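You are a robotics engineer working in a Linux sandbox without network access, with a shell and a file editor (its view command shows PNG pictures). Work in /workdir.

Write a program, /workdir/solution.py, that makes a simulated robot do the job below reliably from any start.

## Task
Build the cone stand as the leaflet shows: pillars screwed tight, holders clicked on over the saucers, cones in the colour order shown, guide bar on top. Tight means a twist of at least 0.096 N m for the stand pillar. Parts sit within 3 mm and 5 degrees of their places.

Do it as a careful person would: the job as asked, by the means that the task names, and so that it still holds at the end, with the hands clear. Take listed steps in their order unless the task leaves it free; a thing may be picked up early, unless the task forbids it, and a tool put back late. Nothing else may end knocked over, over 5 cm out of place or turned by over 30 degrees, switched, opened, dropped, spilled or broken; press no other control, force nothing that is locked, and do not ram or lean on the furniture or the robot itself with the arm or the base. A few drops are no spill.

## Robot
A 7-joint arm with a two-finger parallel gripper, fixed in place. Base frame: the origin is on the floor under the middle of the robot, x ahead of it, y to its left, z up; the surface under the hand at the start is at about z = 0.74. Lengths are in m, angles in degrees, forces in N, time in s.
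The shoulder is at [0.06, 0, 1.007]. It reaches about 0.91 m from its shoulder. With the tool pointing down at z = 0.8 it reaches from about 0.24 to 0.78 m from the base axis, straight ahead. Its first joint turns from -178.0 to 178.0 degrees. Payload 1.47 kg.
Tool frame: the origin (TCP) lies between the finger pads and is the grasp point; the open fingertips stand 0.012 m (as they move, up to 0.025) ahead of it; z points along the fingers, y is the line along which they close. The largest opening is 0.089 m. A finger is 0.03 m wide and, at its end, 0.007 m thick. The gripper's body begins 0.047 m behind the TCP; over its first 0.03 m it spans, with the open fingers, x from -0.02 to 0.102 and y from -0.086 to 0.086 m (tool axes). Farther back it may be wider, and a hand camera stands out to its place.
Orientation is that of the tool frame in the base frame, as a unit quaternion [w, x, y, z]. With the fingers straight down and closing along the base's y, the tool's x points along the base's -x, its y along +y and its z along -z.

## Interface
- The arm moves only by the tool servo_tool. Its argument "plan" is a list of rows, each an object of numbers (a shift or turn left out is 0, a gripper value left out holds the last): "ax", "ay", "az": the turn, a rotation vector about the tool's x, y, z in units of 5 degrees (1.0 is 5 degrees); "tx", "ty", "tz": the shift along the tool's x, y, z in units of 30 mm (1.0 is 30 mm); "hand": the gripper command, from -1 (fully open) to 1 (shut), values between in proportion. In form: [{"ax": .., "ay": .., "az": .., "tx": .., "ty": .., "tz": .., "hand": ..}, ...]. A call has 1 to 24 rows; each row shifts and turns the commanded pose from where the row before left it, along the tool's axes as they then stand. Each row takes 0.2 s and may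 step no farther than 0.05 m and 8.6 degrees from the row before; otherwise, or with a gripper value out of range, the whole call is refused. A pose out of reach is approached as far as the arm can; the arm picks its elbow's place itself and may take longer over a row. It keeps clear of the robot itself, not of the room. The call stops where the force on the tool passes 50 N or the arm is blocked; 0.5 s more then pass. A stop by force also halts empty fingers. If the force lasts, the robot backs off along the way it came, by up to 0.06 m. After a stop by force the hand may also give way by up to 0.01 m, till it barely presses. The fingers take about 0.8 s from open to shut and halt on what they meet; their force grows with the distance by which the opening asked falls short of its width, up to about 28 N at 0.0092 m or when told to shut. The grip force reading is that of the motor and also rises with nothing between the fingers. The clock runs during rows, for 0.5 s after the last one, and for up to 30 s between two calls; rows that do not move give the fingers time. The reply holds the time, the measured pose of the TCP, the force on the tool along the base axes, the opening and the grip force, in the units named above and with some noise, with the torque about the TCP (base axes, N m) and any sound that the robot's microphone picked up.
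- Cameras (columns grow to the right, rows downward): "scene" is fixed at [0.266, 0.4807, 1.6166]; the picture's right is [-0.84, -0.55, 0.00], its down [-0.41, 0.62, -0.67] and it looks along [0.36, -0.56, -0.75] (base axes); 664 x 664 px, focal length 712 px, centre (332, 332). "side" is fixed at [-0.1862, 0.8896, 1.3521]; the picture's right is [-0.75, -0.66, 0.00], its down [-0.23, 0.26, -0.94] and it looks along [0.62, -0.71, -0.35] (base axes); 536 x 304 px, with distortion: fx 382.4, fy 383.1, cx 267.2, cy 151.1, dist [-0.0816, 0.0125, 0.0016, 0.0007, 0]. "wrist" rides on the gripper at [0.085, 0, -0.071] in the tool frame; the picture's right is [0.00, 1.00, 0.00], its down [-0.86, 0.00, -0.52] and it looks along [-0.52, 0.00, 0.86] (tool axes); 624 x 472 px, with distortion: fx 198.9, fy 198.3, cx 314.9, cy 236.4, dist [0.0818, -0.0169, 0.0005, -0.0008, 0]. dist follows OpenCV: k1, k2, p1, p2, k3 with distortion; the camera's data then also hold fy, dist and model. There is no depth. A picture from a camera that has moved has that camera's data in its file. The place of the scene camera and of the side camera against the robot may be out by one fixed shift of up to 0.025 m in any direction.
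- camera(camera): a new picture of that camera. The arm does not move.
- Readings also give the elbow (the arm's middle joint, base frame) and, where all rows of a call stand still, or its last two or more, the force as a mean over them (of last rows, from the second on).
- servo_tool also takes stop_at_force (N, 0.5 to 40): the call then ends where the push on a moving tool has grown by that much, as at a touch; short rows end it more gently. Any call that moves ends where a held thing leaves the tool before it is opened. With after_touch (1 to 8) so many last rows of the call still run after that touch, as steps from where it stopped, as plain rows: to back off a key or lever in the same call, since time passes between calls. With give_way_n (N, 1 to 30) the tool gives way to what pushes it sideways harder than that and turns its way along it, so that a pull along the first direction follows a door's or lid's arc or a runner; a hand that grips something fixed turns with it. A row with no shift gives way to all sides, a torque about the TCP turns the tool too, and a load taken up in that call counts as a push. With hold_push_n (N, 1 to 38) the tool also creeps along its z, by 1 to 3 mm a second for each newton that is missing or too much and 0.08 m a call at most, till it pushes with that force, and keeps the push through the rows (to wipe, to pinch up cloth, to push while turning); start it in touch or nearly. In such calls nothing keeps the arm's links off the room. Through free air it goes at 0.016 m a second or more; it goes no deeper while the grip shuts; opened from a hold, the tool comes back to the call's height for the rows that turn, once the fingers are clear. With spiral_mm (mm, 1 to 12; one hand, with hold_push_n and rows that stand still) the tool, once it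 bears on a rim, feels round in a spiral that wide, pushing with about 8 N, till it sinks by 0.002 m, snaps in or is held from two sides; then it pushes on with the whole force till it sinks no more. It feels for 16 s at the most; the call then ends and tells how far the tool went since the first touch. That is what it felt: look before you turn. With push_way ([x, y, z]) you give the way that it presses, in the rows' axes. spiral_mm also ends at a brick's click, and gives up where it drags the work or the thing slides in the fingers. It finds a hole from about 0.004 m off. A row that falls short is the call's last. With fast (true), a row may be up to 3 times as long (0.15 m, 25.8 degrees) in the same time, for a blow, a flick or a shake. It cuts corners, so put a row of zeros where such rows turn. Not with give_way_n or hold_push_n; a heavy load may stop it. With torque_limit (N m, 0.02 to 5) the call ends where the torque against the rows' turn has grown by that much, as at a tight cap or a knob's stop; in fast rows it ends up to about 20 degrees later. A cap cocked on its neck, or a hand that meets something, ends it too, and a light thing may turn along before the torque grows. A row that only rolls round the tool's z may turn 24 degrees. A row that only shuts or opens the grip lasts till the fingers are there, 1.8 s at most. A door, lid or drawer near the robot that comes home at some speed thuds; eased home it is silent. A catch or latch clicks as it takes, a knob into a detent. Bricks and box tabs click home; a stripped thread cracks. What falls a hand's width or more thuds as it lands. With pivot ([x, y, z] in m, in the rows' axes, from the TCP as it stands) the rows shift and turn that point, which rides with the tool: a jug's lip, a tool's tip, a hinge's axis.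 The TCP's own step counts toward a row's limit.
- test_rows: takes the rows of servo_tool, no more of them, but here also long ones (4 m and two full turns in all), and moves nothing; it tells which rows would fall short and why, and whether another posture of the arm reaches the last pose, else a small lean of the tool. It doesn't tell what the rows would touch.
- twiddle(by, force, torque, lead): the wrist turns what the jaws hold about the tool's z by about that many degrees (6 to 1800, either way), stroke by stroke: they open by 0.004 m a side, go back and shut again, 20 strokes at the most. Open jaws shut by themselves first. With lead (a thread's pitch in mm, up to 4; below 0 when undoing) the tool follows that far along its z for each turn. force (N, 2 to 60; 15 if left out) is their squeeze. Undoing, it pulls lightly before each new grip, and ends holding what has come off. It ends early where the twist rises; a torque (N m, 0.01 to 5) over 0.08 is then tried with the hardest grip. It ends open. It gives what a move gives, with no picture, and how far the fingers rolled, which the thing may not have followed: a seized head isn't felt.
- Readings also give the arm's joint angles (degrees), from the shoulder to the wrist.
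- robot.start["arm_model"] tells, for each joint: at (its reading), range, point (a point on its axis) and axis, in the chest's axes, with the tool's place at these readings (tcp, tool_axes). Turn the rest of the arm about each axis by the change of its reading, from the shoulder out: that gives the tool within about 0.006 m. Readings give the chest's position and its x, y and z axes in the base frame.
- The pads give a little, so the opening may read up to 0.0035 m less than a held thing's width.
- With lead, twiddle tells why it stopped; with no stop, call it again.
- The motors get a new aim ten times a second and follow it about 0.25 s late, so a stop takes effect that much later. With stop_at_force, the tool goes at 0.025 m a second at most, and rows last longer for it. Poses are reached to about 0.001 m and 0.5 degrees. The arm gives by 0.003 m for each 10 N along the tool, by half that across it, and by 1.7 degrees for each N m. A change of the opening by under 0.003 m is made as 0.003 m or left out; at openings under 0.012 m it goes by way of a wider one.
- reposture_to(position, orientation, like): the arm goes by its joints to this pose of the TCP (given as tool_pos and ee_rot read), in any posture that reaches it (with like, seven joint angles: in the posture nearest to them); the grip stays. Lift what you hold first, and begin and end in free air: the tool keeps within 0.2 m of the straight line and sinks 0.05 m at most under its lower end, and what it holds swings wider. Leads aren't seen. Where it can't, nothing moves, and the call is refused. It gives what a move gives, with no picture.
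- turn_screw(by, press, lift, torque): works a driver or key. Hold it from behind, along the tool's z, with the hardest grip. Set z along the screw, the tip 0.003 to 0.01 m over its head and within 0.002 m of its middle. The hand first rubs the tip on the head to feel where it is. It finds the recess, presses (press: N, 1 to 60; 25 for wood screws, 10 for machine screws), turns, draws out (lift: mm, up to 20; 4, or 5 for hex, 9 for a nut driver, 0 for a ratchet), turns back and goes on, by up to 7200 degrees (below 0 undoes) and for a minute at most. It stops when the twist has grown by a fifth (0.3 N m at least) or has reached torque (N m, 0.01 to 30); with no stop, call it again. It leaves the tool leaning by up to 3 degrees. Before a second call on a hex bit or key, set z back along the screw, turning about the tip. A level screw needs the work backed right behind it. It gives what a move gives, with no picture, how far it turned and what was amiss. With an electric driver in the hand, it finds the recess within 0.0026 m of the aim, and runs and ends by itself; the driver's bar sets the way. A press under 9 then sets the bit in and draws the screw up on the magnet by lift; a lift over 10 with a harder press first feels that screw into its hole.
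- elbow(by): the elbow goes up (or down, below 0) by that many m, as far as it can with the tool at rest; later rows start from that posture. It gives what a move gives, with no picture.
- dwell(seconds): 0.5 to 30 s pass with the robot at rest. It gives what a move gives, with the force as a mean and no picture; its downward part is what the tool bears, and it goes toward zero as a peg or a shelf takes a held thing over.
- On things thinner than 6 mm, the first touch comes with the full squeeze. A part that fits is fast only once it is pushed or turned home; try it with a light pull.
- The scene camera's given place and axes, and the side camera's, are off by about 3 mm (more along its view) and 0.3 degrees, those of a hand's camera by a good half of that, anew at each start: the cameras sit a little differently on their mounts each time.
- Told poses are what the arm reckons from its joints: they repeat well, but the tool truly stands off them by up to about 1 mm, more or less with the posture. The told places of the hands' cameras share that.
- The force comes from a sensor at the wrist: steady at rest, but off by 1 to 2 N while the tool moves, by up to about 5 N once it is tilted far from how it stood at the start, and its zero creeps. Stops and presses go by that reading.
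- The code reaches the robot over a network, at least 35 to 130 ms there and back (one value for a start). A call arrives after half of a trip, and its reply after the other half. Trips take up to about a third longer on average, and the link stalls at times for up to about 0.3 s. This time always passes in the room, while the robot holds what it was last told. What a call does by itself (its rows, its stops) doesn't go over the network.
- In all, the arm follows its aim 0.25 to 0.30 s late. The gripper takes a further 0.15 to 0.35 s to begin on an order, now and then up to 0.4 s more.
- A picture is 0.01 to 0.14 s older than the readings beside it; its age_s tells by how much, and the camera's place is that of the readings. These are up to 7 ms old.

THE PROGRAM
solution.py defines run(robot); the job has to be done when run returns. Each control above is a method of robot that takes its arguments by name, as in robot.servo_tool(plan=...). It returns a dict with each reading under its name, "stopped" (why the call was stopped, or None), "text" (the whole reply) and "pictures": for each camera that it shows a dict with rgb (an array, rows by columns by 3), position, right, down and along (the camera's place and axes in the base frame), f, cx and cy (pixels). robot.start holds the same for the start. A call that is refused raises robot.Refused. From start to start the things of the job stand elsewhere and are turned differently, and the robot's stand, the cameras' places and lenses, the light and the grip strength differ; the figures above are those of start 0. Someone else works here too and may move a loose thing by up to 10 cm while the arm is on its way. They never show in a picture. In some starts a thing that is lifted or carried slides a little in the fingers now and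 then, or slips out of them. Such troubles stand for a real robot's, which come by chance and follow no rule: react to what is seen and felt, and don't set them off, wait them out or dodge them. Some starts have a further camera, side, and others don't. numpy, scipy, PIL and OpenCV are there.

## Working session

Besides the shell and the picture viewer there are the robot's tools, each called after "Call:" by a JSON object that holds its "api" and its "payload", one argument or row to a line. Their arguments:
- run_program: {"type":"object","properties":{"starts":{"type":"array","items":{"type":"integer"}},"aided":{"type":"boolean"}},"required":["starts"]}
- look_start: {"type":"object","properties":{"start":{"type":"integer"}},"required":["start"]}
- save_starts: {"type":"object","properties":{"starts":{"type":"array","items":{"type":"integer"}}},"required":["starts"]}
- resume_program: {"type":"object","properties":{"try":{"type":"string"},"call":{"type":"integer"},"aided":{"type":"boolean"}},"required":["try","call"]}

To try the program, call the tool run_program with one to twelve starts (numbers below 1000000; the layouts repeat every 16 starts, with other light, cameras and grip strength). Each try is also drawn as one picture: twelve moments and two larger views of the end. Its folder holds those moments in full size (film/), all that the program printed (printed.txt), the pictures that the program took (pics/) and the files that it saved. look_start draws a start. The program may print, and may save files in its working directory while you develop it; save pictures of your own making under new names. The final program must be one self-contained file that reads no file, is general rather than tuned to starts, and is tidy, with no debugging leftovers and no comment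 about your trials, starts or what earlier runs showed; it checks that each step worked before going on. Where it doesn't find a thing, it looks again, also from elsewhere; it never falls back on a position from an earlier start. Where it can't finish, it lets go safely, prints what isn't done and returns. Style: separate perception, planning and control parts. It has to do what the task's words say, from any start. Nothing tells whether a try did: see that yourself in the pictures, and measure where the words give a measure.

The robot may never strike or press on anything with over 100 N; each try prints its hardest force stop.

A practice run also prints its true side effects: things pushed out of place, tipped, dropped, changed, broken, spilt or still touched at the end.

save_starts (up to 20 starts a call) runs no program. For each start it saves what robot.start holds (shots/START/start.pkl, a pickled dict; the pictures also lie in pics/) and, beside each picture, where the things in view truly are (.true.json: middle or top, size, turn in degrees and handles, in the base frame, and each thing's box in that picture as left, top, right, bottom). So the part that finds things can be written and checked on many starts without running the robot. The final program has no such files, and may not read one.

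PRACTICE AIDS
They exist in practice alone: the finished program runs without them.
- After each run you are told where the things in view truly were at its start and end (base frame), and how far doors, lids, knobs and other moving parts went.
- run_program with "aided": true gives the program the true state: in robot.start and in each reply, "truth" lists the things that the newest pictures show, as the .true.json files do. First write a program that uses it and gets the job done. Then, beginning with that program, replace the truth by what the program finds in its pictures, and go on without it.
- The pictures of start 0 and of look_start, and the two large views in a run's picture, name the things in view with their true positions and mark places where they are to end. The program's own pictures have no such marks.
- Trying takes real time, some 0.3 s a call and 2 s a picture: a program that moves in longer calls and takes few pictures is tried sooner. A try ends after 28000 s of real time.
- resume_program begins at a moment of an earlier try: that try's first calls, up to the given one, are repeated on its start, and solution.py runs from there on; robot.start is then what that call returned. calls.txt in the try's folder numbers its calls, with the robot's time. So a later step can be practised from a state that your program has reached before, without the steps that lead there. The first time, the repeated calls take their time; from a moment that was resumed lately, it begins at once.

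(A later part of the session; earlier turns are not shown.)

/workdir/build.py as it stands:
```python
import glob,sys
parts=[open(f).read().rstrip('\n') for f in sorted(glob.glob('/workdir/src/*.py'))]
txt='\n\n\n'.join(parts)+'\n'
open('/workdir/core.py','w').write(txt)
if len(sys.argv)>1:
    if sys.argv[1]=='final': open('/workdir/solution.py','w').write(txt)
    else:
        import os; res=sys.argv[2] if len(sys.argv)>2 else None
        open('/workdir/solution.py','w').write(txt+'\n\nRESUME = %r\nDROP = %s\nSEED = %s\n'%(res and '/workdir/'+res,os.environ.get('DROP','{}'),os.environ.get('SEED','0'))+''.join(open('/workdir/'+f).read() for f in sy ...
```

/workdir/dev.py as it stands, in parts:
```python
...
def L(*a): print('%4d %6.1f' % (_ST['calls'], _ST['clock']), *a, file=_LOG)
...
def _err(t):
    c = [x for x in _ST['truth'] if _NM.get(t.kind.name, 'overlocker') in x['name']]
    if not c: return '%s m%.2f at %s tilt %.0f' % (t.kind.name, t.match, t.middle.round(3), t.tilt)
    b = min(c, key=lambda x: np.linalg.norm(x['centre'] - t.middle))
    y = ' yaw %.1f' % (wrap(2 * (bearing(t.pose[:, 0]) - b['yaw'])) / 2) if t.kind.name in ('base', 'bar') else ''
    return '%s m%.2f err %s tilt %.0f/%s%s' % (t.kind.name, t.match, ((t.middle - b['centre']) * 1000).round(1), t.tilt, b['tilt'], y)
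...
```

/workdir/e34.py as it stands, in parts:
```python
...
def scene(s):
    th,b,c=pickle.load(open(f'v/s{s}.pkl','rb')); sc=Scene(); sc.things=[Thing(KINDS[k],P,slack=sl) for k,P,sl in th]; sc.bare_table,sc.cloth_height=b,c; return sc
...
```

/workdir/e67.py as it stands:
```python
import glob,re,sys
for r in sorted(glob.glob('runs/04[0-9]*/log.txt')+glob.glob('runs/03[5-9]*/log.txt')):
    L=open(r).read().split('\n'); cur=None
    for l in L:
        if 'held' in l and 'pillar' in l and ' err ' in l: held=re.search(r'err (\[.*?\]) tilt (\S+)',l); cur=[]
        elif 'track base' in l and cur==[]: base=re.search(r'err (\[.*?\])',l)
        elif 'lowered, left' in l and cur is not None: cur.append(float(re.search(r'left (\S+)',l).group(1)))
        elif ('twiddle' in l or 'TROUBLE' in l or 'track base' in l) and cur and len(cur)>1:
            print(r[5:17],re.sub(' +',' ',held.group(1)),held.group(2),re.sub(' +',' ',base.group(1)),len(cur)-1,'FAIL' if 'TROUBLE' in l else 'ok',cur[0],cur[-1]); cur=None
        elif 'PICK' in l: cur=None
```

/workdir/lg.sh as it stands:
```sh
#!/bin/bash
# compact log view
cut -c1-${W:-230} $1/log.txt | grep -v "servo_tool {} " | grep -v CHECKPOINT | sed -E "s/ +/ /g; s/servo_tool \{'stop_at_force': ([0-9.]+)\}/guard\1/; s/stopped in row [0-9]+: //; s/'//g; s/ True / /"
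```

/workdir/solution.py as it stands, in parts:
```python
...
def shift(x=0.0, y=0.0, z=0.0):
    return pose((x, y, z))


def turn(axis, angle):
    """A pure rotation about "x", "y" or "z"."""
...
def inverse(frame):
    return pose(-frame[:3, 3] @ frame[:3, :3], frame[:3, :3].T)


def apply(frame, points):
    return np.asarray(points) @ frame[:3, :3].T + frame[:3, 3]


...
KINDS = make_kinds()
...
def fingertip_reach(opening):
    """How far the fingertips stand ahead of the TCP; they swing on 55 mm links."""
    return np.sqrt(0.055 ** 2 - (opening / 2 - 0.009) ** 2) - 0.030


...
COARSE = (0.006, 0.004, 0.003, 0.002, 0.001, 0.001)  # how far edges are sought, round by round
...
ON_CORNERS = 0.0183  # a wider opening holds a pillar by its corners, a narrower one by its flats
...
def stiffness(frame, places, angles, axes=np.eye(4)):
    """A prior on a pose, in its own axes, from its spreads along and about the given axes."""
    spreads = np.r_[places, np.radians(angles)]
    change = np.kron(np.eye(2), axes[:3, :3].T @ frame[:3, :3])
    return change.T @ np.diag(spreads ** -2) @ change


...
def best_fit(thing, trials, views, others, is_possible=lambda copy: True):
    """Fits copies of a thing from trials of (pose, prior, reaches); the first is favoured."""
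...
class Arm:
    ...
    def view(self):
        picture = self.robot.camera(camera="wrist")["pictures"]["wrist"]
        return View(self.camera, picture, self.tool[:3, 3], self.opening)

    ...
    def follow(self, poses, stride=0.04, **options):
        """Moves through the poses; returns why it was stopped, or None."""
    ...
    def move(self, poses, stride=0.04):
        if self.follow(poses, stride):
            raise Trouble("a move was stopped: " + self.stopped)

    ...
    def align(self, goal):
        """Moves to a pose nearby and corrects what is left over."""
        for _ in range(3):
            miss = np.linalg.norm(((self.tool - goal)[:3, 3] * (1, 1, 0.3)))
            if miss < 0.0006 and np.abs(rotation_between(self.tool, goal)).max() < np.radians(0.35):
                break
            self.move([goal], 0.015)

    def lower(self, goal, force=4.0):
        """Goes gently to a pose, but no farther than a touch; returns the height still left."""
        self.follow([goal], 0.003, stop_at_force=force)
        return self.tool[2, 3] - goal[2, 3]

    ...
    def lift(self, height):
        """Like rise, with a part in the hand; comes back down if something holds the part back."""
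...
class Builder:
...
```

```bash
cd /workdir && sed -i "s/^for r in/base=re.search('(0)','0')\nfor r in/" e67.py && python e67.py | grep -v "^03[0-7]" | tail -75
```

```text
041_start64/ [0.6 0.3 1.1] 0/0 0 2 ok 18.9 -0.3
041_start64/ [0.1 0.1 0.1] 0/0 0 2 ok 12.1 -1.0
041_start65/ [-0.5 1.2 16.1] 0/0 0 1 FAIL 4.4 3.6
041_start65/ [ 2.6 1.6 -0.6] 0/178 0 19 FAIL 2.7 2.2
041_start65/ [ 6.1 4.5 -2.9] 2/180 0 19 FAIL -0.0 -0.4
041_start65/ [0.9 1.6 0.9] 1/1 0 4 FAIL 20.5 12.5
041_start65/ [1.6 2. 0.6] 0/1 0 4 FAIL 20.5 12.3
041_start66/ [-0.6 -0.1 -0.4] 0/0 0 1 FAIL 16.9 0.0
041_start66/ [-0.3 0. -0.3] 0/0 0 3 ok 12.2 -0.6
041_start67/ [ 0.1 -0.1 0.3] 0/0 0 2 ok 12.1 8.3
041_start67/ [ 0.8 -0.5 0.3] 0/0 0 2 ok 12.4 0.0
041_start68/ [ 0.7 0.7 11.9] 0/0 0 1 ok 0.2 0.3
041_start68/ [ 0.3 -0.2 15.2] 0/0 0 1 ok -0.1 0.8
041_start70/ [-0.6 -0.1 -0.4] 0/0 0 1 ok 12.4 8.3
041_start70/ [-1.1 0.1 0.4] 0/0 0 2 ok 12.1 0.3
042_start65/ [0.9 0.2 0.1] 0/0 0 1 ok 12.1 7.9
042_start65/ [-0.6 2.1 -1.6] 0/7 0 12 FAIL 11.4 2.0
042_start65/ [0.4 0.1 0.5] 0/11 0 19 FAIL 4.4 2.8
042_start65/ [0.4 2.1 0.3] 0/1 0 16 FAIL 12.3 2.9
042_start65/ [ 5.5 8.6 -8.1] 2/7 0 19 FAIL -0.3 0.1
042_start65/ [-0.3 0.1 4.1] 4/0 0 19 FAIL 16.5 15.7
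042_start65/ [0.4 1. 0.5] 0/1 0 2 ok 13.1 0.2
042_start69/ [-0.6 0.6 -0.2] 0/0 0 1 FAIL 11.3 0.0
042_start69/ [-0.1 -0.9 3.9] 0/1 0 2 ok 15.5 -0.3
042_start71/ [-15. 1.6 -0.2] 14/2 0 19 FAIL -0.5 -0.3
042_start71/ [-0.7 10. -4.2] 3/5 0 1 FAIL 8.8 0.2
042_start71/ [-1.5 0.8 0.1] 0/0 0 1 ok 12.1 7.9
042_start71/ [-1.1 0.1 -0.9] 0/0 0 19 FAIL 10.8 10.4
042_start71/ [ 1.9 -2.9 0.5] 1/4 0 3 FAIL 13.1 4.2
042_start71/ [0. 0.6 0.1] 0/0 0 3 ok 12.1 -1.1
042_start72/ [ 0.6 -0.1 0. ] 0/0 0 2 ok 11.7 -0.5
042_start72/ [0.5 0.1 0.6] 0/0 0 1 FAIL 14.9 3.7
042_start72/ [1.5 1.1 1.4] 1/1 0 11 FAIL 13.2 3.9
042_start72/ [3.6 0.8 1. ] 0/3 0 4 FAIL 13.7 4.7
042_start72/ [ 1.2 -0.1 -0.3] 0/0 0 1 ok 11.9 8.2
042_start74/ [ 1.1 -3.3 2.8] 0/12 0 19 FAIL 6.2 5.6
042_start74/ [1. 2.1 0.6] 0/16 0 19 FAIL 2.6 0.1
042_start74/ [ 7.1 6.8 -10.6] 1/9 0 19 FAIL 0.4 1.0
042_start74/ [ 2.3 3.1 -8.9] 0/2 0 7 ok 3.5 -0.8
042_start74/ [ 2.3 -1.5 0.1] 0/2 0 10 FAIL 12.2 3.0
042_start74/ [ 8.8 11. 4.5] 20/5 0 19 FAIL 0.2 0.8
042_start74/ [1.2 1. 1.3] 0/1 0 10 FAIL 12.8 3.4
042_start75/ [0. 0. 0.2] 0/0 0 2 ok 12.0 0.4
042_start75/ [ 1.5 -1.2 6.5] 0/0 0 14 ok 18.1 -0.9
043_start65/ [-2.6 0.9 -0.5] 1/3 0 6 ok 11.8 -1.3
043_start65/ [0. 0.3 0.3] 0/0 0 1 FAIL 14.7 0.0
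043_start66/ [-0.9 1.1 -0. ] 0/1 0 7 ok 12.2 -0.6
043_start66/ [ 0.2 -0.2 0.4] 0/0 0 2 ok 12.2 -0.6
043_start67/ [0.1 1. 0.7] 0/3 0 2 ok 13.8 -0.5
043_start71/ [-2. 0. 13.8] 0/0 0 1 FAIL 2.3 0.6
043_start71/ [-0.4 0.2 0.4] 0/0 0 2 ok 12.7 -0.9
043_start72/ [-1.9 0.3 1.8] 3/4 0 6 ok 14.3 0.3
043_start72/ [0.8 0.1 0.4] 0/0 0 1 ok 11.9 8.2
043_start74/ [ 0. 0.4 -0.2] 0/0 0 1 FAIL 17.1 0.0
043_start74/ [-2.5 -0.9 10.5] 5/0 0 2 ok 22.7 -0.4
044_start78/ [ 0.2 -0.5 3. ] 0/0 0 16 FAIL 15.2 5.8
044_start78/ [ 1. -0.2 0.1] 0/1 0 3 ok 12.1 -0.6
044_start78/ [0. 0. 0.3] 0/0 0 2 ok 12.5 -0.4
044_start79/ [0. 0.4 0.2] 0/0 0 1 ok 12.6 8.3
044_start79/ [ 0.1 -0.2 0.1] 0/0 0 2 ok 12.2 -0.7
044_start80/ [0.1 0.5 0.1] 0/0 0 1 ok 11.7 8.1
044_start80/ [-0.1 0.6 -0.5] 0/0 0 2 ok 12.1 -0.6
044_start81/ [-0.1 0.3 0. ] 0/0 0 16 FAIL 12.3 2.6
044_start81/ [ 0.7 0.3 -0.5] 0/1 0 11 FAIL 11.2 2.3
044_start81/ [ 0.1 0.2 -0. ] 0/0 0 1 ok 11.8 7.9
044_start81/ [-0.3 1. 0.1] 0/0 0 2 ok 12.5 -0.6
044_start82/ [-1.3 0.1 0.2] 0/0 0 1 ok 12.3 8.3
044_start82/ [-1. -0.7 -0.3] 0/0 0 2 ok 12.3 0.3
044_start83/ [1.8 1.1 1.8] 0/0 0 1 ok 13.8 10.1
044_start83/ [ 1.3 0.1 -0. ] 0/0 0 2 ok 12.3 -0.1
049_start100 [0.4 0.1 0.5] 0/0 0 1 ok 11.9 8.3
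049_start100 [-0.1 -0.5 0.5] 0/0 0 2 ok 12.1 -0.1
049_start102 [-0.1 -0.4 0.5] 0/0 0 1 ok 12.4 8.4
049_start102 [-0.3 -0.7 0.6] 0/0 0 12 FAIL 12.5 2.9
049_start102 [-0.8 -0.7 -2.7] 0/1 0 2 ok 9.8 -1.5
```

```bash
cd /workdir && sed -n '/def follow/,/def peck/p' src/f_control.py; sed -n '/def grasp/,/def moved_part/p' src/d_perception.py
```

```text
    def follow(self, poses, stride=0.04, **options):
        """Moves through the poses; returns why it was stopped, or None."""
        steps = stepwise(self.tool, poses, stride)
        for first in range(0, len(steps), MOST_ROWS - 2):
            chunk = stepwise(self.tool, steps[first:first + MOST_ROWS - 2], 0.045)[:MOST_ROWS]
            if self.servo(list(map(row_between, [self.tool] + chunk, chunk)), **options):
                break
        return self.stopped

    def move(self, poses, stride=0.04):
        if self.follow(poses, stride):
            raise Trouble("a move was stopped: " + self.stopped)

    def traverse(self, poses):
        """Like move; if a joint comes to its limit, the arm comes back the way it went."""
        start, stop = self.tool, self.follow(poses)
        if stop == OUT_OF_REACH:
            reached = np.argmin([np.abs(tool - self.tool).sum() for tool in poses])
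            self.follow(poses[:reached][::-1] + [start])
        if stop:
            raise Trouble("a move was stopped: " + stop)

    def align(self, goal):
        """Moves to a pose nearby and corrects what is left over."""
        for _ in range(3):
            miss = np.linalg.norm(((self.tool - goal)[:3, 3] * (1, 1, 0.3)))
            if miss < 0.0006 and np.abs(rotation_between(self.tool, goal)).max() < np.radians(0.35):
                break
            self.move([goal], 0.015)

    def lower(self, goal, force=4.0):
        """Goes gently to a pose, but no farther than a touch; returns the height still left."""
        self.follow([goal], 0.003, stop_at_force=force)
        return self.tool[2, 3] - goal[2, 3]

    def peck(self, goal):
    def grasp(self, part, tool):
        """Notes a part as held; the pads have centred it and squared it up between them."""
        frame = inverse(tool) @ part.pose @ pose(part.kind.middle)
        way = frame[:3, 0 if part.kind.name == "bar" else 2]
        if abs(way[1]) < 0.7:
            swing = np.cross(way, unit(way * (1, 0, 1)))
        else:
            swing = np.cross(way, (0, np.sign(way[1]), 0))
        centred = pose(frame[:3, 3] * (1, 0, 1), cv2.Rodrigues(swing)[0] @ frame[:3, :3])
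        self.held = part
        self.in_tool = self.as_grasped = centred @ pose(-part.kind.middle)

    def release(self, tool):
        self.held.pose = tool @ self.in_tool
        self.held = None

    def note_sag(self, tool, sag):
        """The held part has been felt to hang that much lower than was thought."""
        self.in_tool = inverse(tool) @ shift(z=-sag) @ tool @ self.in_tool

    def track_held(self, view):
        """Checks the held part's pose in the tool: it can slide and swing between the pads."""
        held, tool = self.held, view.tool
        frame, pads = tool @ self.in_tool, tool @ shift(z=fingertip_reach(view.opening) - 0.008)
        if held.kind.name == "pillar":
            spin = turn("z", 30 * (view.opening > ON_CORNERS))
            trials, doubt = pillar_slips(frame, pads, spin), 0.005
        else:
            spin, trials, doubt = np.eye(4), slips(frame, pads), 0.0015
        least_depth = apply(self.as_grasped, held.kind.middle)[2] - doubt  # it cannot slide upwards
        best = best_fit(held, trials, [view], self.things,
                        lambda copy: apply(inverse(tool), copy.middle)[2] > least_depth)
        held.pose, held.match, held.support = best.pose @ inverse(spin), best.match, best.support
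        self.in_tool = inverse(tool) @ held.pose
```

```bash
cd /workdir && cat dev.py; grep -n "^def \|^class \|    def " src/d_perception.py | tr '\n' ';' | sed 's/    def //g' | cut -c1-3000
```

```text
# ---------------- development logging (not part of the final program) ----------------
import pickle as _pk, time as _time, traceback as _tb, os as _os
_JL = open('joints.txt', 'w', buffering=1); _LOG = open('log.txt', 'w', buffering=1); _ST = dict(n=0, truth=[], calls=0, clock=0, t0=_time.time())
_TR = []
def L(*a): print('%4d %6.1f' % (_ST['calls'], _ST['clock']), *a, file=_LOG)
def wrap(angle): return (angle + 180.0) % 360.0 - 180.0
_NM = {'leaflet': 'leaflet', 'pillar board': 'pillar parts', 'cone board': 'cone parts', 'base': 'stand base', 'pillar': 'stand pillar', 'bar': 'bar', 'saucer': 'saucer', 'holder': 'holder'}
def _err(t):
    c = [x for x in _ST['truth'] if _NM.get(t.kind.name, 'overlocker') in x['name']]
    if not c: return '%s m%.2f at %s tilt %.0f' % (t.kind.name, t.match, t.middle.round(3), t.tilt)
    b = min(c, key=lambda x: np.linalg.norm(x['centre'] - t.middle))
    y = ' yaw %.1f' % (wrap(2 * (bearing(t.pose[:, 0]) - b['yaw'])) / 2) if t.kind.name in ('base', 'bar') else ''
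    return '%s m%.2f err %s tilt %.0f/%s%s' % (t.kind.name, t.match, ((t.middle - b['centre']) * 1000).round(1), t.tilt, b['tilt'], y)
class _Robot:
    def __init__(s, r): s.r = r; s.start = r.start; s.Refused = r.Refused
    def __getattr__(s, name):
        def call(**k):
            if _ST['calls'] > 1600 or _time.time() - _ST['t0'] > 5000: raise RuntimeError('watchdog')
            o = _drop(s, name, k) or getattr(s.r, name)(**k); _JL.write('%d %s %s %s\n' % (_ST['calls'] + 1, name, o.get('tool_pos'), o.get('joint angles'))); _ST['calls'] += 1; _ST['clock'] = o.get('clock', _ST['clock'])
            if name == 'camera':
                _ST['truth'] = o.get('truth', []); _TR.append(_ST['truth']); _ST['pic'] = o['pictures']['wrist']
            else:
                extra = [l for l in o['text'].split('\n') if not l.startswith(('clock', 'tool_pos', 'ee_rot', 'force', 'mean', 'wrist', 'width', 'grasp', 'joint', 'elbow', 'chest', 'truth', 'stops so far'))]
                if extra or name != 'servo_tool' or set(k) - {'plan'} or 'hand' in k['plan'][0]:
                    L('    ', name, {a: b for a, b in k.items() if a not in ('plan', 'push_way', 'position', 'orientation', 'like')}, o.get('tool_pos'), 'F', o.get('force'), 'w', o.get('width'), 'J2 %.0f J3 %.0f J7 %.0f' % (o['joint angles'][1], o['joint angles'][2], o['joint angles'][6]), re.sub(r'stops so far: \d+, the hardest at \d+ N', '', ' | '.join(extra)).replace('the force on the tool changed by as much as was asked; the commanded pose now lies on the row\'s line, as far along as the tool got','TOUCH')[:330])
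            return o
        return call
_DROPPED = collections.Counter(); _RNG = []
def _drop(s, name, k):
    B = _ST.get('B')
    if not _RNG: _RNG.append(np.random.default_rng(int(s.start['pictures']['wrist']['rgb'].sum()) + SEED))
    if not (B and B.scene.held and _ST.get('fuse') and name == 'servo_tool' and 'tx' in k['plan'][0]): return None
    n = _ST['fuse'] - 1; _ST['fuse'] = max(_ST['fuse'] - len(k['plan']), 0)
    if _ST['fuse']: return None
    fam = family(B.scene.held.kind); _DROPPED[fam] += 1; rows = [dict(r) for r in k['plan'][:n + 3]]
    rows[n]['hand'] = float(np.clip(1 - 2 * (B.arm.opening + 0.012) / OPEN, -1, 1))
    s.r.servo_tool(**dict(k, plan=rows)); o = s.r.servo_tool(plan=[{'hand': 1.0}]); _ST['calls'] += 1
    L('DROPPED', B.scene.held.kind.name, o['tool_pos'])
    return dict(o, stopped='test drop')
def _arm_fuse(s, r, part, tool):
    p, most = DROP.get(family(part.kind), (0, 0)); _ST['fuse'] = 0
    if _DROPPED[family(part.kind)] < most and _RNG[0].random() < p: _ST['fuse'] = int(_RNG[0].integers(2, 36 if DROP.get('stop') else 46))
def _wrap(cls, name, before=None, after=None):
    f = getattr(cls, name)
    def g(s, *a, **k):
        if before: before(s, *a)
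        r = f(s, *a, **k)
        if after: after(s, r, *a)
        return r
    setattr(cls, name, g)
def _state(sc): return dict(things=[(t.kind.name, t.pose, t.slack, t.seat, t is sc.held) for t in sc.things], in_tool=sc.in_tool)
def _looked(s, v):
    B = _ST['B']; _ST['n'] += 1
    _pk.dump(dict(pic=_ST['pic'], tcp=s.tool[:3, 3], tool=s.tool, opening=s.opening, truth=_ST['truth'], error=s.camera.error, mount=s.camera.mount, table=s.camera.table_colour, **_state(B.scene)), open('v%03d.pkl' % _ST['n'], 'wb'))
    _pk.dump(dict(error=s.camera.error, mount=s.camera.mount, table=s.camera.table_colour, colours=B.colours, bare=B.scene.bare_table, cloth=np.float32(B.scene.cloth_height), **_state(B.scene)), open('s%04d.pkl' % _ST['calls'], 'wb')) if False else None
_wrap(Arm, 'view', after=_looked); _wrap(Scene, 'grasp', after=_arm_fuse)
_wrap(Scene, 'track_base', after=lambda s, r, v: L('  v%d track' % _ST['n'], r, _err(s.one('base'))))
_wrap(Scene, 'refine', after=lambda s, r, t, v: L('  v%d refine' % _ST['n'], r, _err(t)))
_wrap(Scene, 'confirm_seated', after=lambda s, r, t, *a: L('  v%d seated' % _ST['n'], r, _err(t)))
def _pre(s, v): _ST['pre'] = _err(Thing(s.held.kind, v.tool @ s.in_tool))
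_wrap(Scene, 'track_held', before=_pre, after=lambda s, r, v: L('  v%d held' % _ST['n'], 's%.2f' % s.held.support, _err(s.held), '<-', _ST['pre'].split('err')[-1]))
def _stock(s, r, v, *a):
    L('STOCK v%d-%d missing' % (_ST['n'] - len(v) + 1, _ST['n']), s.missing(), 'base %.2f' % s.one('base').match if s.one('base') else '')
    T = {(x['name'], *np.round(np.array(x['centre']) / .01)): x for tr in _TR[-len(v):] for x in tr}; keep = _ST['truth']; _ST['truth'] = list(T.values())
    for t in s.things:
        if t.kind.loose and t.seat is None and t is not s.held and (a and any(h.kind is t.kind for h in a[0]) or t.match < 0.2): L('     ', _err(t), t.middle.round(3))
    for x in T.values():
        if any(n in x['name'] for n in ('saucer', 'cone holder', 'overlocker cone', 'stand pillar', 'guide bar')) and not s.held and min(np.linalg.norm(t.middle - x['centre']) for t in s.things if t.kind.loose) > .006: L('      MISSED', x['name'], x['centre'], x['tilt'])
    _ST['truth'] = keep
_wrap(Scene, 'take_stock', after=_stock)
def _side(s, r, t, v):
    if t.kind.name == 'saucer': L('  ends', r, np.round(wall_contrast(t, v[-1]) or -1, 2))
    if t.kind.name == 'pillar' and t.attitude == 'lying': L('  ends', r, '%.2f' % pin_lead(t, v, [o for o in s.things if o is not t]))
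_wrap(Scene, 'tell_ends', after=_side)
def _mv(s, m, *a): L('PICK', m.part.kind.name, m.part.middle.round(3), 'rest' if m.goals else 'mount', 'cost %.1f lean %.0f w %.3f' % (m.cost, angle_between(m.pick[:3, 2], -UP), m.grip.width))
_wrap(Builder, 'pick', before=_mv); _wrap(Arm, 'shove', before=lambda s, w: L('DRAG', s.tool[:3, 3].round(3), w.round(3)))
_wrap(Arm, 'lower', after=lambda s, r, g, *a: L('   lowered, left %.1f mm, xy off %s' % (r * 1000, ((s.tool - g)[:2, 3] * 1000).round(1))))
def _ckpt(s, *a):
    if DROP.get('stop') == a[0][0][0]: raise RuntimeError('stopped as asked at ' + DROP['stop'])
    sc = s.scene; c = s.arm.camera
    _pk.dump(dict(error=c.error, mount=c.mount, table=c.table_colour, colours=s.colours, bare=sc.bare_table, cloth=np.float32(sc.cloth_height), **_state(sc)), open('c%04d.pkl' % _ST['calls'], 'wb')); L('CHECKPOINT')
_wrap(Builder, 'advance', before=_ckpt)
_TS = []
def _ti(s, *a):
    Exception.__init__(s, *a); L('TROUBLE', *a); _TS.append(a[0])
    if not ('test drop' in a[0] or DROP and 'slipped' in a[0]): print('%d T' % _ST['calls'], a[0].replace('a move was stopped: ', '')[:50])
    if len(_TS) > 6 and len(set(_TS[-7:])) < 3 and not any('drop' in x or 'slipped' in x for x in _TS[-7:]): raise RuntimeError('stuck')
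Trouble.__init__ = _ti
def _restore(B, f):
    d = _pk.load(open(f, 'rb')); c = B.arm.camera; c.error, c.mount, c.table_colour = d['error'], d['mount'], d['table']
    B.colours = d['colours']; B.scene.bare_table, B.scene.cloth_height = d['bare'], d['cloth']
    B.scene.things = [Thing(KINDS[k], P, slack=sl, seat=se) for k, P, sl, se, h in d['things']]
    B.explore = lambda: None
_run = run
if DROP: MOST_TROUBLES = 30
def run(robot):
    global RESUME
    robot = _Robot(robot)
    if RESUME:
        def _far(f):
            ls = [l for l in open(_os.path.dirname(f) + '/joints.txt') if '[' in l and int(l.split()[0]) <= int(f[-8:-4])]
            return np.abs(np.array(eval(ls[-1][ls[-1].rindex('['):])) - robot.start['joint angles']).max()
        RESUME = min(['/workdir/' + f.replace('/workdir/', '') for f in RESUME.split(',')], key=_far)
        _ST['calls'] = int(RESUME[-8:-4])
        if 'wrist' not in robot.start.get('pictures', {}): robot.start = dict(robot.start, pictures=robot.r.camera(camera='wrist')['pictures']); _ST['calls'] += 1
    def made(s, *a):
        _ST['B'] = s
        if RESUME: _restore(s, RESUME)
    _wrap(Builder, '__init__', after=made)
    try: _run(robot)
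    except Exception: _tb.print_exc(file=_LOG); print(_tb.format_exc().strip().split('\n')[-1][:150])
    L('END real %.0f s cpu %.0f' % (_time.time() - _ST['t0'], _time.process_time())); print('end', _ST['calls'], dict(_DROPPED))
27:def log_colours(rgb):;32:def sample(image, pixels):;43:class Camera:;46:__init__(self, picture, tool):;62:told_pose(picture):;65:project(self, points):;78:free_of_hand(self, opening):;90:balance(self, colours, free):;110:class View:;113:__init__(self, camera, picture, tcp, opening):;132:pose(self):;135:project(self, points):;140:covered_by(self, things):;154:leave_out(self, thing):;157:evidence(self, cue):;165:between_upright_edges(self):;181:class Slices:;184:__init__(self, views):;188:at(self, cue, height):;197:inset(self):;208:def template(name, rest_index, yaw, height):;220:def search(kind, slices, limit):;237:def room_under(points, things):;244:def tumble(kind, place, evidence, known):;266:def search_fallen(kind, slices, known, limit):;273:evidence(points):;290:def edge_field(view, known):;304:def rod_scores(rods, fields):;319:def rods_on(ground, heading):;321:grid(xs, ys, z):;335:def along(middle, axis):;340:def combed(pillar, views, known):;356:def search_on_white(kind, views, known):;372:def outline(thing, view, others, with_rings=True):;381:unhidden(points, keep, blockers):;408:def measure_edges(thing, view, pieces, reach):;458:def stiffness(frame, places, angles, axes=np.eye(4)):;465:def resting_stiffness(thing, place=0.008, yaw=20.0):;470:def by_sides(facing):;475:def confirmed_share(rows, frame):;484:def normal_equations(rows):;493:def fit(priors, views, others, reaches=COARSE, calibrate=False):;533:def best_fit(thing, trials, views, others, is_possible=lambda copy: True):;542:def in_sight(thing, view):;546:def bare_rim(thing, view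, others):;561:def is_shown(thing, view, others):;570:def wall_contrast(saucer, view):;580:def pin_lead(pillar, views, others):;591:def turned_over(part):;597:def best_views(thing, views, count=4):;603:def clashes(thing, others):;611:def level_under(point, things):;618:def laid_flat(thing, level):;626:def propped_poses(saucer, things):;640:def settle(thing, views, others):;659:def poses_round(thing, away, count):;664:def is_borne(thing, known):;671:def distinct(trials, count):;680:def find(kind, count, slices, known, earlier, may_have_fallen):;713:def slips(frame, pads):;723:def pillar_slips(frame, pads, spin):;737:def lettering_in_front(base, views):;752:def read_colour_order(leaflet, views):;767:class Scene:;770:__init__(self):;776:one(self, name):;779:loose(self, name):;782:mounted(self, name=None):;786:missing(self):;790:take_stock(self, views, hints=()):;815:calibrate(self, views):;827:follow_base(self):;831:doubt(self, thing):;837:moved_part(self, view):;845:adopt(self, thing, fitted, view):;853:track_base(self, views):;861:refine(self, part, views):;868:tell_ends(self, part, views):;883:confirm_seated(self, part, seat, view):;892:grasp(self, part, tool):;904:release(self, tool):;908:note_sag(self, tool, sag):;912:track_held(self, view):;
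```

```bash
cd /workdir && sed -n '/^def slips/,/^def lettering/p' src/d_perception.py; sed -n '/^def stiffness/,/^def in_sight/p' src/d_perception.py; sed -n '/def servo/,/def follow/p' src/f_control.py; ls runs/049_start10*/c0*.pkl | head -4;  ls runs/049_start102/c0*.pkl | head -3
```

```text
def slips(frame, pads):
    """Trials for a held part: where it was, and where it may have slid or swung to."""
    firm = stiffness(frame, (0.0003, 0.0003, 0.0003), (0.2, 0.3, 0.2), pads)
    slack = stiffness(frame, (0.003, 0.0003, 0.004), (0.5, 6.0, 0.5), pads)
    moves = [shift(x=-0.004), shift(x=0.004), turn("y", -8), turn("y", 8)]
    moves += [shift(z=z) for z in (0.004, 0.009, 0.016, 0.024)]
    return ([(frame, firm, FINE[2:]), (frame, slack, COARSE), (frame, slack, FINE)]
            + [(pads @ move @ inverse(pads) @ frame, slack, FINE) for move in moves])


def pillar_slips(frame, pads, spin):
    """The same for a pillar, which slides along its own axis and swings about the pads."""
    pivot = shift(z=apply(inverse(frame), pads[:3, 3])[2])
    lever = np.eye(6)
    lever[:3, 3:] = np.cross(pivot[:3, 3] - KINDS["pillar"].middle, np.eye(3))
    firm, slack = (lever.T @ stiffness(frame @ spin, places, angles, frame) @ lever
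                   for places, angles in (((0.0003, 0.0003, 0.0003), (0.5, 0.3, 2.0)),
                                          ((0.001, 0.0003, 0.004), (1.0, 3.0, 4.0))))
    moves = [shift(z=-z) for z in (0, -0.004, 0.004, 0.009, 0.016, 0.024, 0.032, 0.04)]
    moves += [pivot @ turn("y", angle) @ inverse(pivot) for angle in (-10, -5, 5, 10)]
    return ([(frame @ spin, firm, FINE[2:]), (frame @ spin, slack, COARSE)]
            + [(frame @ move @ spin, slack, FINE) for move in moves])


def lettering_in_front(base, views):
def stiffness(frame, places, angles, axes=np.eye(4)):
    """A prior on a pose, in its own axes, from its spreads along and about the given axes."""
    spreads = np.r_[places, np.radians(angles)]
    change = np.kron(np.eye(2), axes[:3, :3].T @ frame[:3, :3])
    return change.T @ np.diag(spreads ** -2) @ change


def resting_stiffness(thing, place=0.008, yaw=20.0):
    height, tilt = thing.slack
    return stiffness(thing.pose, (place, place, height), (tilt, tilt, yaw))


def by_sides(facing):
    """How far each of some directions in a plane belongs to each of eight sides."""
    return np.maximum(facing @ np.transpose(lathe((1, 0), sides=8))[:2], 0) ** 4


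def confirmed_share(rows, frame):
    """The share of a rim that meets edges, on the side where that is least."""
    rows = rows[rows[:, 2] > 0]
    overall = rows[:, 1].sum() / (rows[:, 2].sum() + 10)
    sides = by_sides(unit(rows[:, 3:6] @ frame[:2, :3].T))
    weakest = ((rows[:, 1] @ sides + 3 * overall) / (rows[:, 2] @ sides + 3)).min()
    return np.sqrt(overall * weakest)


def normal_equations(rows):
    """Least squares for one view's rows, allowing that blur swells or shrinks the whole rim."""
    weights = rows[:, 1] / (1 + len(rows) / 60)
    columns = np.c_[rows[:, 3:], rows[:, 0], rows[:, 2] > 0]
    sums = columns.T @ (columns * weights[:, None])
    sums -= np.outer(sums[-1], sums[-1]) / (sums[-1, -1] + 1.5)
    return sums[:12, :12], sums[:12, 12]


def fit(priors, views, others, reaches=COARSE, calibrate=False):
    """Moves things so that their outlines meet the edges in the views.

    priors maps each thing to the stiffness with which it is tied to its present pose.
    With calibrate, the error of the camera's mount is fitted along with them.
    """
    things, camera = list(priors), views[0].camera
    size = 6 * len(things) + 6
    moved = np.zeros(size)
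    moved[-6:] = *camera.error[:3, 3], *rotation_between(np.eye(4), camera.error)
    ties = np.zeros((size, size))
    for k, thing in enumerate(things):
        ties[6 * k:6 * k + 6, 6 * k:6 * k + 6] = priors[thing]
    ties[-6:, -6:] = stiffness(np.eye(4), [0.003] * 3, [0.2] * 3)
    free = slice(0, size if calibrate else size - 6)
    for step_count, reach in enumerate(reaches):
        if step_count % 2 == 0:
            outlines = {thing: [outline(thing, view, others, reach <= 0.003) for view in views]
                        for thing in things}
        normal, pull = ties.copy(), -ties @ moved
        for k, thing in enumerate(things):
            per_view = [measure_edges(thing, view, pieces, reach)
                        for view, pieces in zip(views, outlines[thing])]
            index = np.r_[6 * k:6 * k + 6, size - 6:size]
            for rows in per_view:
                more_normal, more_pull = normal_equations(rows)
                normal[np.ix_(index, index)] += more_normal
                pull[index] += more_pull
            rows = np.vstack(per_view)
            thing.match = confirmed_share(rows, thing.pose)
            thing.support = rows[:, 1].sum() / (len(rows) + 10)
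        step = np.zeros(size)
        step[free] = np.linalg.solve(normal[free, free], pull[free])
        moved += step
        for k, thing in enumerate(things):
            middle = pose(thing.kind.middle)
            thing.pose = nudged(thing.pose @ middle, step[6 * k:6 * k + 6]) @ inverse(middle)
        camera.error = nudged(camera.error, step[-6:])


def best_fit(thing, trials, views, others, is_possible=lambda copy: True):
    """Fits copies of a thing from trials of (pose, prior, reaches); the first is favoured."""
    others = [other for other in others if other is not thing]
    copies = [Thing(thing.kind, frame, slack=thing.slack) for frame, _, _ in trials]
    for copy, (_, prior, reaches) in zip(copies, trials):
        fit({copy: prior}, views, others, reaches)
    return max(copies, key=lambda copy: copy.support * (1.2 if copy is copies[0] else is_possible(copy)))


def in_sight(thing, view):
    def servo(self, rows, **options):
        return self.note(self.robot.servo_tool(plan=rows, **options))

    def view(self):
        picture = self.robot.camera(camera="wrist")["pictures"]["wrist"]
        return View(self.camera, picture, self.tool[:3, 3], self.opening)

    def is_flipped(self):
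        """Whether the wrist is bent the other way round than usual."""
        return abs(self.joints[4]) > 100 or self.joints[5] < 0

    def is_twisted(self):
        """Also, whether the upper arm has drifted round its own axis, as it does when upright."""
        return self.is_flipped() or abs(self.joints[2]) > MOST_TWIST

    def reposture(self, tool):
        """Goes to a pose in free air with the elbow up; False if the arm finds no way there."""
        x, y, z, w = map(float, Rotation.from_matrix(tool[:3, :3]).as_quat())
        like = [float(bearing(tool[:3, 3] - SHOULDER)), -10, 0, 110, 0, 50, 0]
        try:
            self.note(self.robot.reposture_to(position=tool[:3, 3].tolist(), orientation=[w, x, y, z],
                                              like=like))
        except self.robot.Refused:
            return False
        return True

    def follow(self, poses, stride=0.04, **options):
runs/049_start100/c0019.pkl
runs/049_start100/c0048.pkl
runs/049_start100/c0082.pkl
runs/049_start100/c0102.pkl
runs/049_start102/c0019.pkl
runs/049_start102/c0046.pkl
runs/049_start102/c0113.pkl
```

```bash
cd /workdir && cat > dev_pil.py <<'EOF'
def _swing(B):
    sc, v = B.scene, B.arm.view(); v2 = v
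    held = sc.held; frame = v.tool @ sc.in_tool; pads = v.tool @ shift(z=fingertip_reach(v.opening) - 0.008)
    spin = turn("z", 30 * (v.opening > ON_CORNERS))
    pivot = shift(z=apply(inverse(frame), pads[:3, 3])[2]); lever = np.eye(6)
    lever[:3, 3:] = np.cross(pivot[:3, 3] - KINDS["pillar"].middle, np.eye(3))
    pr = lever.T @ stiffness(frame @ spin, (0.0003, 0.0003, 0.0003), (0.5, 2.0, 2.0), frame) @ lever
    b = best_fit(held, [(frame @ spin, pr, COARSE)], [v], sc.things)
    L('   SWING foot in tool', (1000 * (inverse(v.tool) @ b.pose)[:3, 3]).round(2), 'believed', (1000 * sc.in_tool[:3, 3]).round(2), _err(b))
def _fs(B, tool):
    arm = B.arm; goal = shift(z=-0.003) @ tool
    L('tool x axis', tool[:3, 0].round(2), 'z', tool[:3, 2].round(2))
    _swing(B)
    for k in range(9):
        g = goal @ shift(y=0.004); arm.align(shift(z=arm.tool[2, 3] - g[2, 3]) @ g); t0 = arm.tool
        if k < 3: arm.lower(g)
        elif k < 6: arm.follow([g], 0.0006, stop_at_force=1.5)
        else:
            arm.move([shift(z=0.0135) @ g], 0.003); arm.follow([g], 0.0003, stop_at_force=1.0)
        t1 = arm.tool; arm.lift(0.007); t2 = arm.tool
        foot = lambda t: (1000 * apply(inverse(g), (t @ B.scene.in_tool)[:3, 3]) - 1000 * B.scene.in_tool[:3, 3]).round(1)
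        L('PECK', k, 'foot before', foot(t0), 'touch', foot(t1), 'lifted', foot(t2)); _swing(B)
    raise RuntimeError('done')
Builder.find_stud = _fs
EOF
python build.py dev.py,dev_pil.py runs/049_start102/c0046.pkl,runs/049_start100/c0019.pkl 2>&1; grep -n "^RESUME" solution.py
```

```text
2583:RESUME = '/workdir/runs/049_start102/c0046.pkl,runs/049_start100/c0019.pkl'
```

Call:
{"api": "resume_program", "payload": {
  "try": "049_start102",
  "call": 46,
  "aided": true
}}

```text
start 102: the program ran to its end; ended at 271 s after 56 calls; force stops 0; side effects: stand pillar1 is still touched; picture: runs/050_start102/film.png
truly, at the start (base frame, m): cone stand base middle [0.568, 0.001, 0.774], turned 161.0 degrees; cone saucer middle [0.521, 0.269, 0.755], turned 107.0 degrees; overlocker cone middle [0.76, 0.417, 0.799], turned 159.0 degrees; cone saucer middle [0.617, 0.3, 0.755], turned 90.0 degrees; overlocker cone middle [0.389, 0.374, 0.763], turned -91.0 degrees; cone saucer middle [0.712, 0.3, 0.755], turned 90.0 degrees; overlocker cone middle [0.587, 0.433, 0.799], turned 72.0 degrees; thread guide bar middle [0.624, -0.298, 0.761], turned 1.0 degrees; stand pillar middle [0.643, -0.228, 0.839], turned 91.0 degrees; stand pillar middle [0.723, -0.227, 0.839], turned 91.0 degrees; cone holder middle [0.563, -0.237, 0.764], turned -124.0 degrees; cone holder middle [0.588, -0.168, 0.764], turned 3.0 degrees; cone holder middle [0.688, -0.174, 0.764], turned 90.0 degrees; pillar parts board middle [0.623, -0.223, 0.749], turned -89.0 degrees
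truly, at the end (base frame, m): cone stand base middle [0.568, 0.001, 0.774], turned 161.0 degrees; cone saucer middle [0.521, 0.269, 0.755], turned 107.0 degrees; overlocker cone middle [0.76, 0.417, 0.799], turned 159.0 degrees; cone saucer middle [0.617, 0.3, 0.755], turned 90.0 degrees; overlocker cone middle [0.389, 0.374, 0.763], turned -91.0 degrees; cone saucer middle [0.712, 0.3, 0.755], turned 90.0 degrees; overlocker cone middle [0.587, 0.433, 0.799], turned 72.0 degrees; thread guide bar middle [0.624, -0.298, 0.761], turned 1.0 degrees; stand pillar middle [0.688, -0.046, 0.846], turned 93.0 degrees; stand pillar middle [0.446, 0.035, 0.862], turned 100.0 degrees; cone holder middle [0.566, -0.239, 0.764], turned -61.0 degrees; cone holder middle [0.589, -0.171, 0.764], turned -59.0 degrees; cone holder middle [0.686, -0.174, 0.764], turned 140.0 degrees; pillar parts board middle [0.623, -0.223, 0.749], turned -89.0 degrees; cone parts board middle [0.617, 0.35, 0.744], turned -90.0 degrees; cone stand leaflet middle [0.866, 0.07, 0.873], turned -89.0 degrees
RuntimeError: done
end 102 {}
```

```bash
cd /workdir && W=190 ./lg.sh runs/050_start102 | grep "PECK\|SWING\|axis\|held\|TOUCH" | cut -c1-150
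```

```text
 56 214.7 v3 held s0.35 pillar m0.43 err [ 0.2 -0.3 -0.2] tilt 0/0 <- [ 0.2 -0.3 -0.2] tilt 0/0
 59 221.5 v4 held s0.31 pillar m0.36 err [ 0.4 -0.3 -0.2] tilt 0/0 <- [ 0.4 -0.3 -0.2] tilt 0/0
 64 227.0 v5 held s0.27 pillar m0.32 err [-0.2 -0.2 -0.4] tilt 0/0 <- [-0.2 -0.2 -0.4] tilt 0/0
 67 230.0 tool x axis [0.98 0.17 0.13] z [ 0.12 0.02 -0.99]
 68 230.0 SWING foot in tool [-18.23 0.31 143.3 ] believed [-18.33 0.21 143.31] pillar m0.33 err [ 0.1 0.1 -0. ] tilt 0/0
 70 232.6 guard4.0 [0.4479, 0.034, 0.9093] F [0.4, 0.0, -0.3] w 0.0172 J2 -16 J3 8 J7 -9 TOUCH
 71 233.7 PECK 0 foot before [ 2.8 0.2 -19.9] touch [ 2.5 0.1 -11.9] lifted [ 2.6 0.3 -18.9]
 72 233.7 SWING foot in tool [-1.920e+01 3.000e-02 1.432e+02] believed [-18.33 0.21 143.31] pillar m0.31 err [ 0.6 0. -0.2] tilt 1/1
 73 235.6 guard4.0 [0.4472, 0.0336, 0.9093] F [0.3, -0.5, -0.1] w 0.0172 J2 -16 J3 8 J7 -9 TOUCH
 74 236.7 PECK 1 foot before [ 2.6 0.3 -18.9] touch [ 2.1 0.4 -12. ] lifted [ 2.6 0.6 -19.3]
 75 236.7 SWING foot in tool [-2.1010e+01 1.2000e-01 1.4295e+02] believed [-18.33 0.21 143.31] pillar m0.29 err [ 0.2 -0.4 0.2] tilt 1/2
 76 238.4 guard4.0 [0.447, 0.0349, 0.9095] F [0.2, -0.4, 0.5] w 0.0172 J2 -16 J3 8 J7 -8 TOUCH
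 77 239.5 PECK 2 foot before [ 2.6 0.6 -19.3] touch [ 1.8 -0.7 -12.2] lifted [ 2.4 -0.4 -19.4]
 78 239.5 SWING foot in tool [-2.1350e+01 1.4000e-01 1.4289e+02] believed [-18.33 0.21 143.31] pillar m0.30 err [ 0.7 -0.5 0.2] tilt 1/2
 79 243.2 guard1.5 [0.4469, 0.0346, 0.9096] F [0.2, -0.9, 0.0] w 0.0172 J2 -16 J3 8 J7 -8 TOUCH
 80 244.3 PECK 3 foot before [ 2.4 -0.4 -19.4] touch [ 1.7 -0.4 -12.3] lifted [ 2. -0.3 -19.1]
 81 244.3 SWING foot in tool [-2.1530e+01 6.0000e-02 1.4288e+02] believed [-18.33 0.21 143.31] pillar m0.29 err [ 0.4 -0.6 -0.1] tilt 1/2
 82 247.8 guard1.5 [0.4463, 0.0339, 0.9095] F [0.3, -0.2, 0.0] w 0.0168 J2 -16 J3 8 J7 -9 TOUCH
 83 248.9 PECK 4 foot before [ 2. -0.3 -19.1] touch [ 1. 0.2 -12.3] lifted [ 1.5 -0.1 -19.2]
 84 248.9 SWING foot in tool [-21.62 0.15 142.86] believed [-18.33 0.21 143.31] pillar m0.31 err [ 0.8 0.1 -0.1] tilt 2/2
 86 253.3 guard1.5 [0.4473, 0.0339, 0.9094] F [0.1, -0.3, -0.2] w 0.0168 J2 -16 J3 8 J7 -9 TOUCH
 87 254.3 PECK 5 foot before [ 2.8 0.4 -19.5] touch [ 1.9 0.4 -12.1] lifted [ 2.4 0.5 -19.1]
 88 254.3 SWING foot in tool [-21.7 0.17 142.85] believed [-18.33 0.21 143.31] pillar m0.30 err [ 0.8 -0.4 -0.1] tilt 2/2
 90 258.1 guard1.0 [0.4465, 0.0348, 0.9095] F [0.1, -0.4, 0.0] w 0.0168 J2 -16 J3 8 J7 -8 TOUCH
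 91 259.1 PECK 6 foot before [ 2.4 0.5 -19.1] touch [ 1.3 -0.6 -12.3] lifted [ 2. -0.4 -19.1]
 92 259.1 SWING foot in tool [-2.1840e+01 8.0000e-02 1.4282e+02] believed [-18.33 0.21 143.31] pillar m0.31 err [ 0.3 -0.6 -0.1] tilt 2/2
 95 263.6 guard1.0 [0.4481, 0.0342, 0.9095] F [-0.3, -0.7, -0.3] w 0.0168 J2 -16 J3 8 J7 -8 TOUCH
 96 264.7 PECK 7 foot before [ 2.4 0.4 -18.9] touch [ 2.8 0.2 -12.1] lifted [ 3.3 -0.1 -19. ]
 97 264.7 SWING foot in tool [-2.2770e+01 2.0000e-02 1.4272e+02] believed [-18.33 0.21 143.31] pillar m0.31 err [ 0.3 0.3 -0.2] tilt 2/2
 100 269.5 guard1.0 [0.4468, 0.0339, 0.9096] F [0.0, -0.7, -0.2] w 0.0168 J2 -17 J3 8 J7 -9 TOUCH
 101 270.5 PECK 8 foot before [ 2.2 0.3 -18.9] touch [ 2.7 -0.2 -12.2] lifted [ 3.2 -0.9 -18.8]
 102 270.5 SWING foot in tool [-2.203e+01 1.400e-01 1.428e+02] believed [-18.33 0.21 143.31] pillar m0.33 err [ 0.8 -0.5 -0.3] tilt 1/2
```

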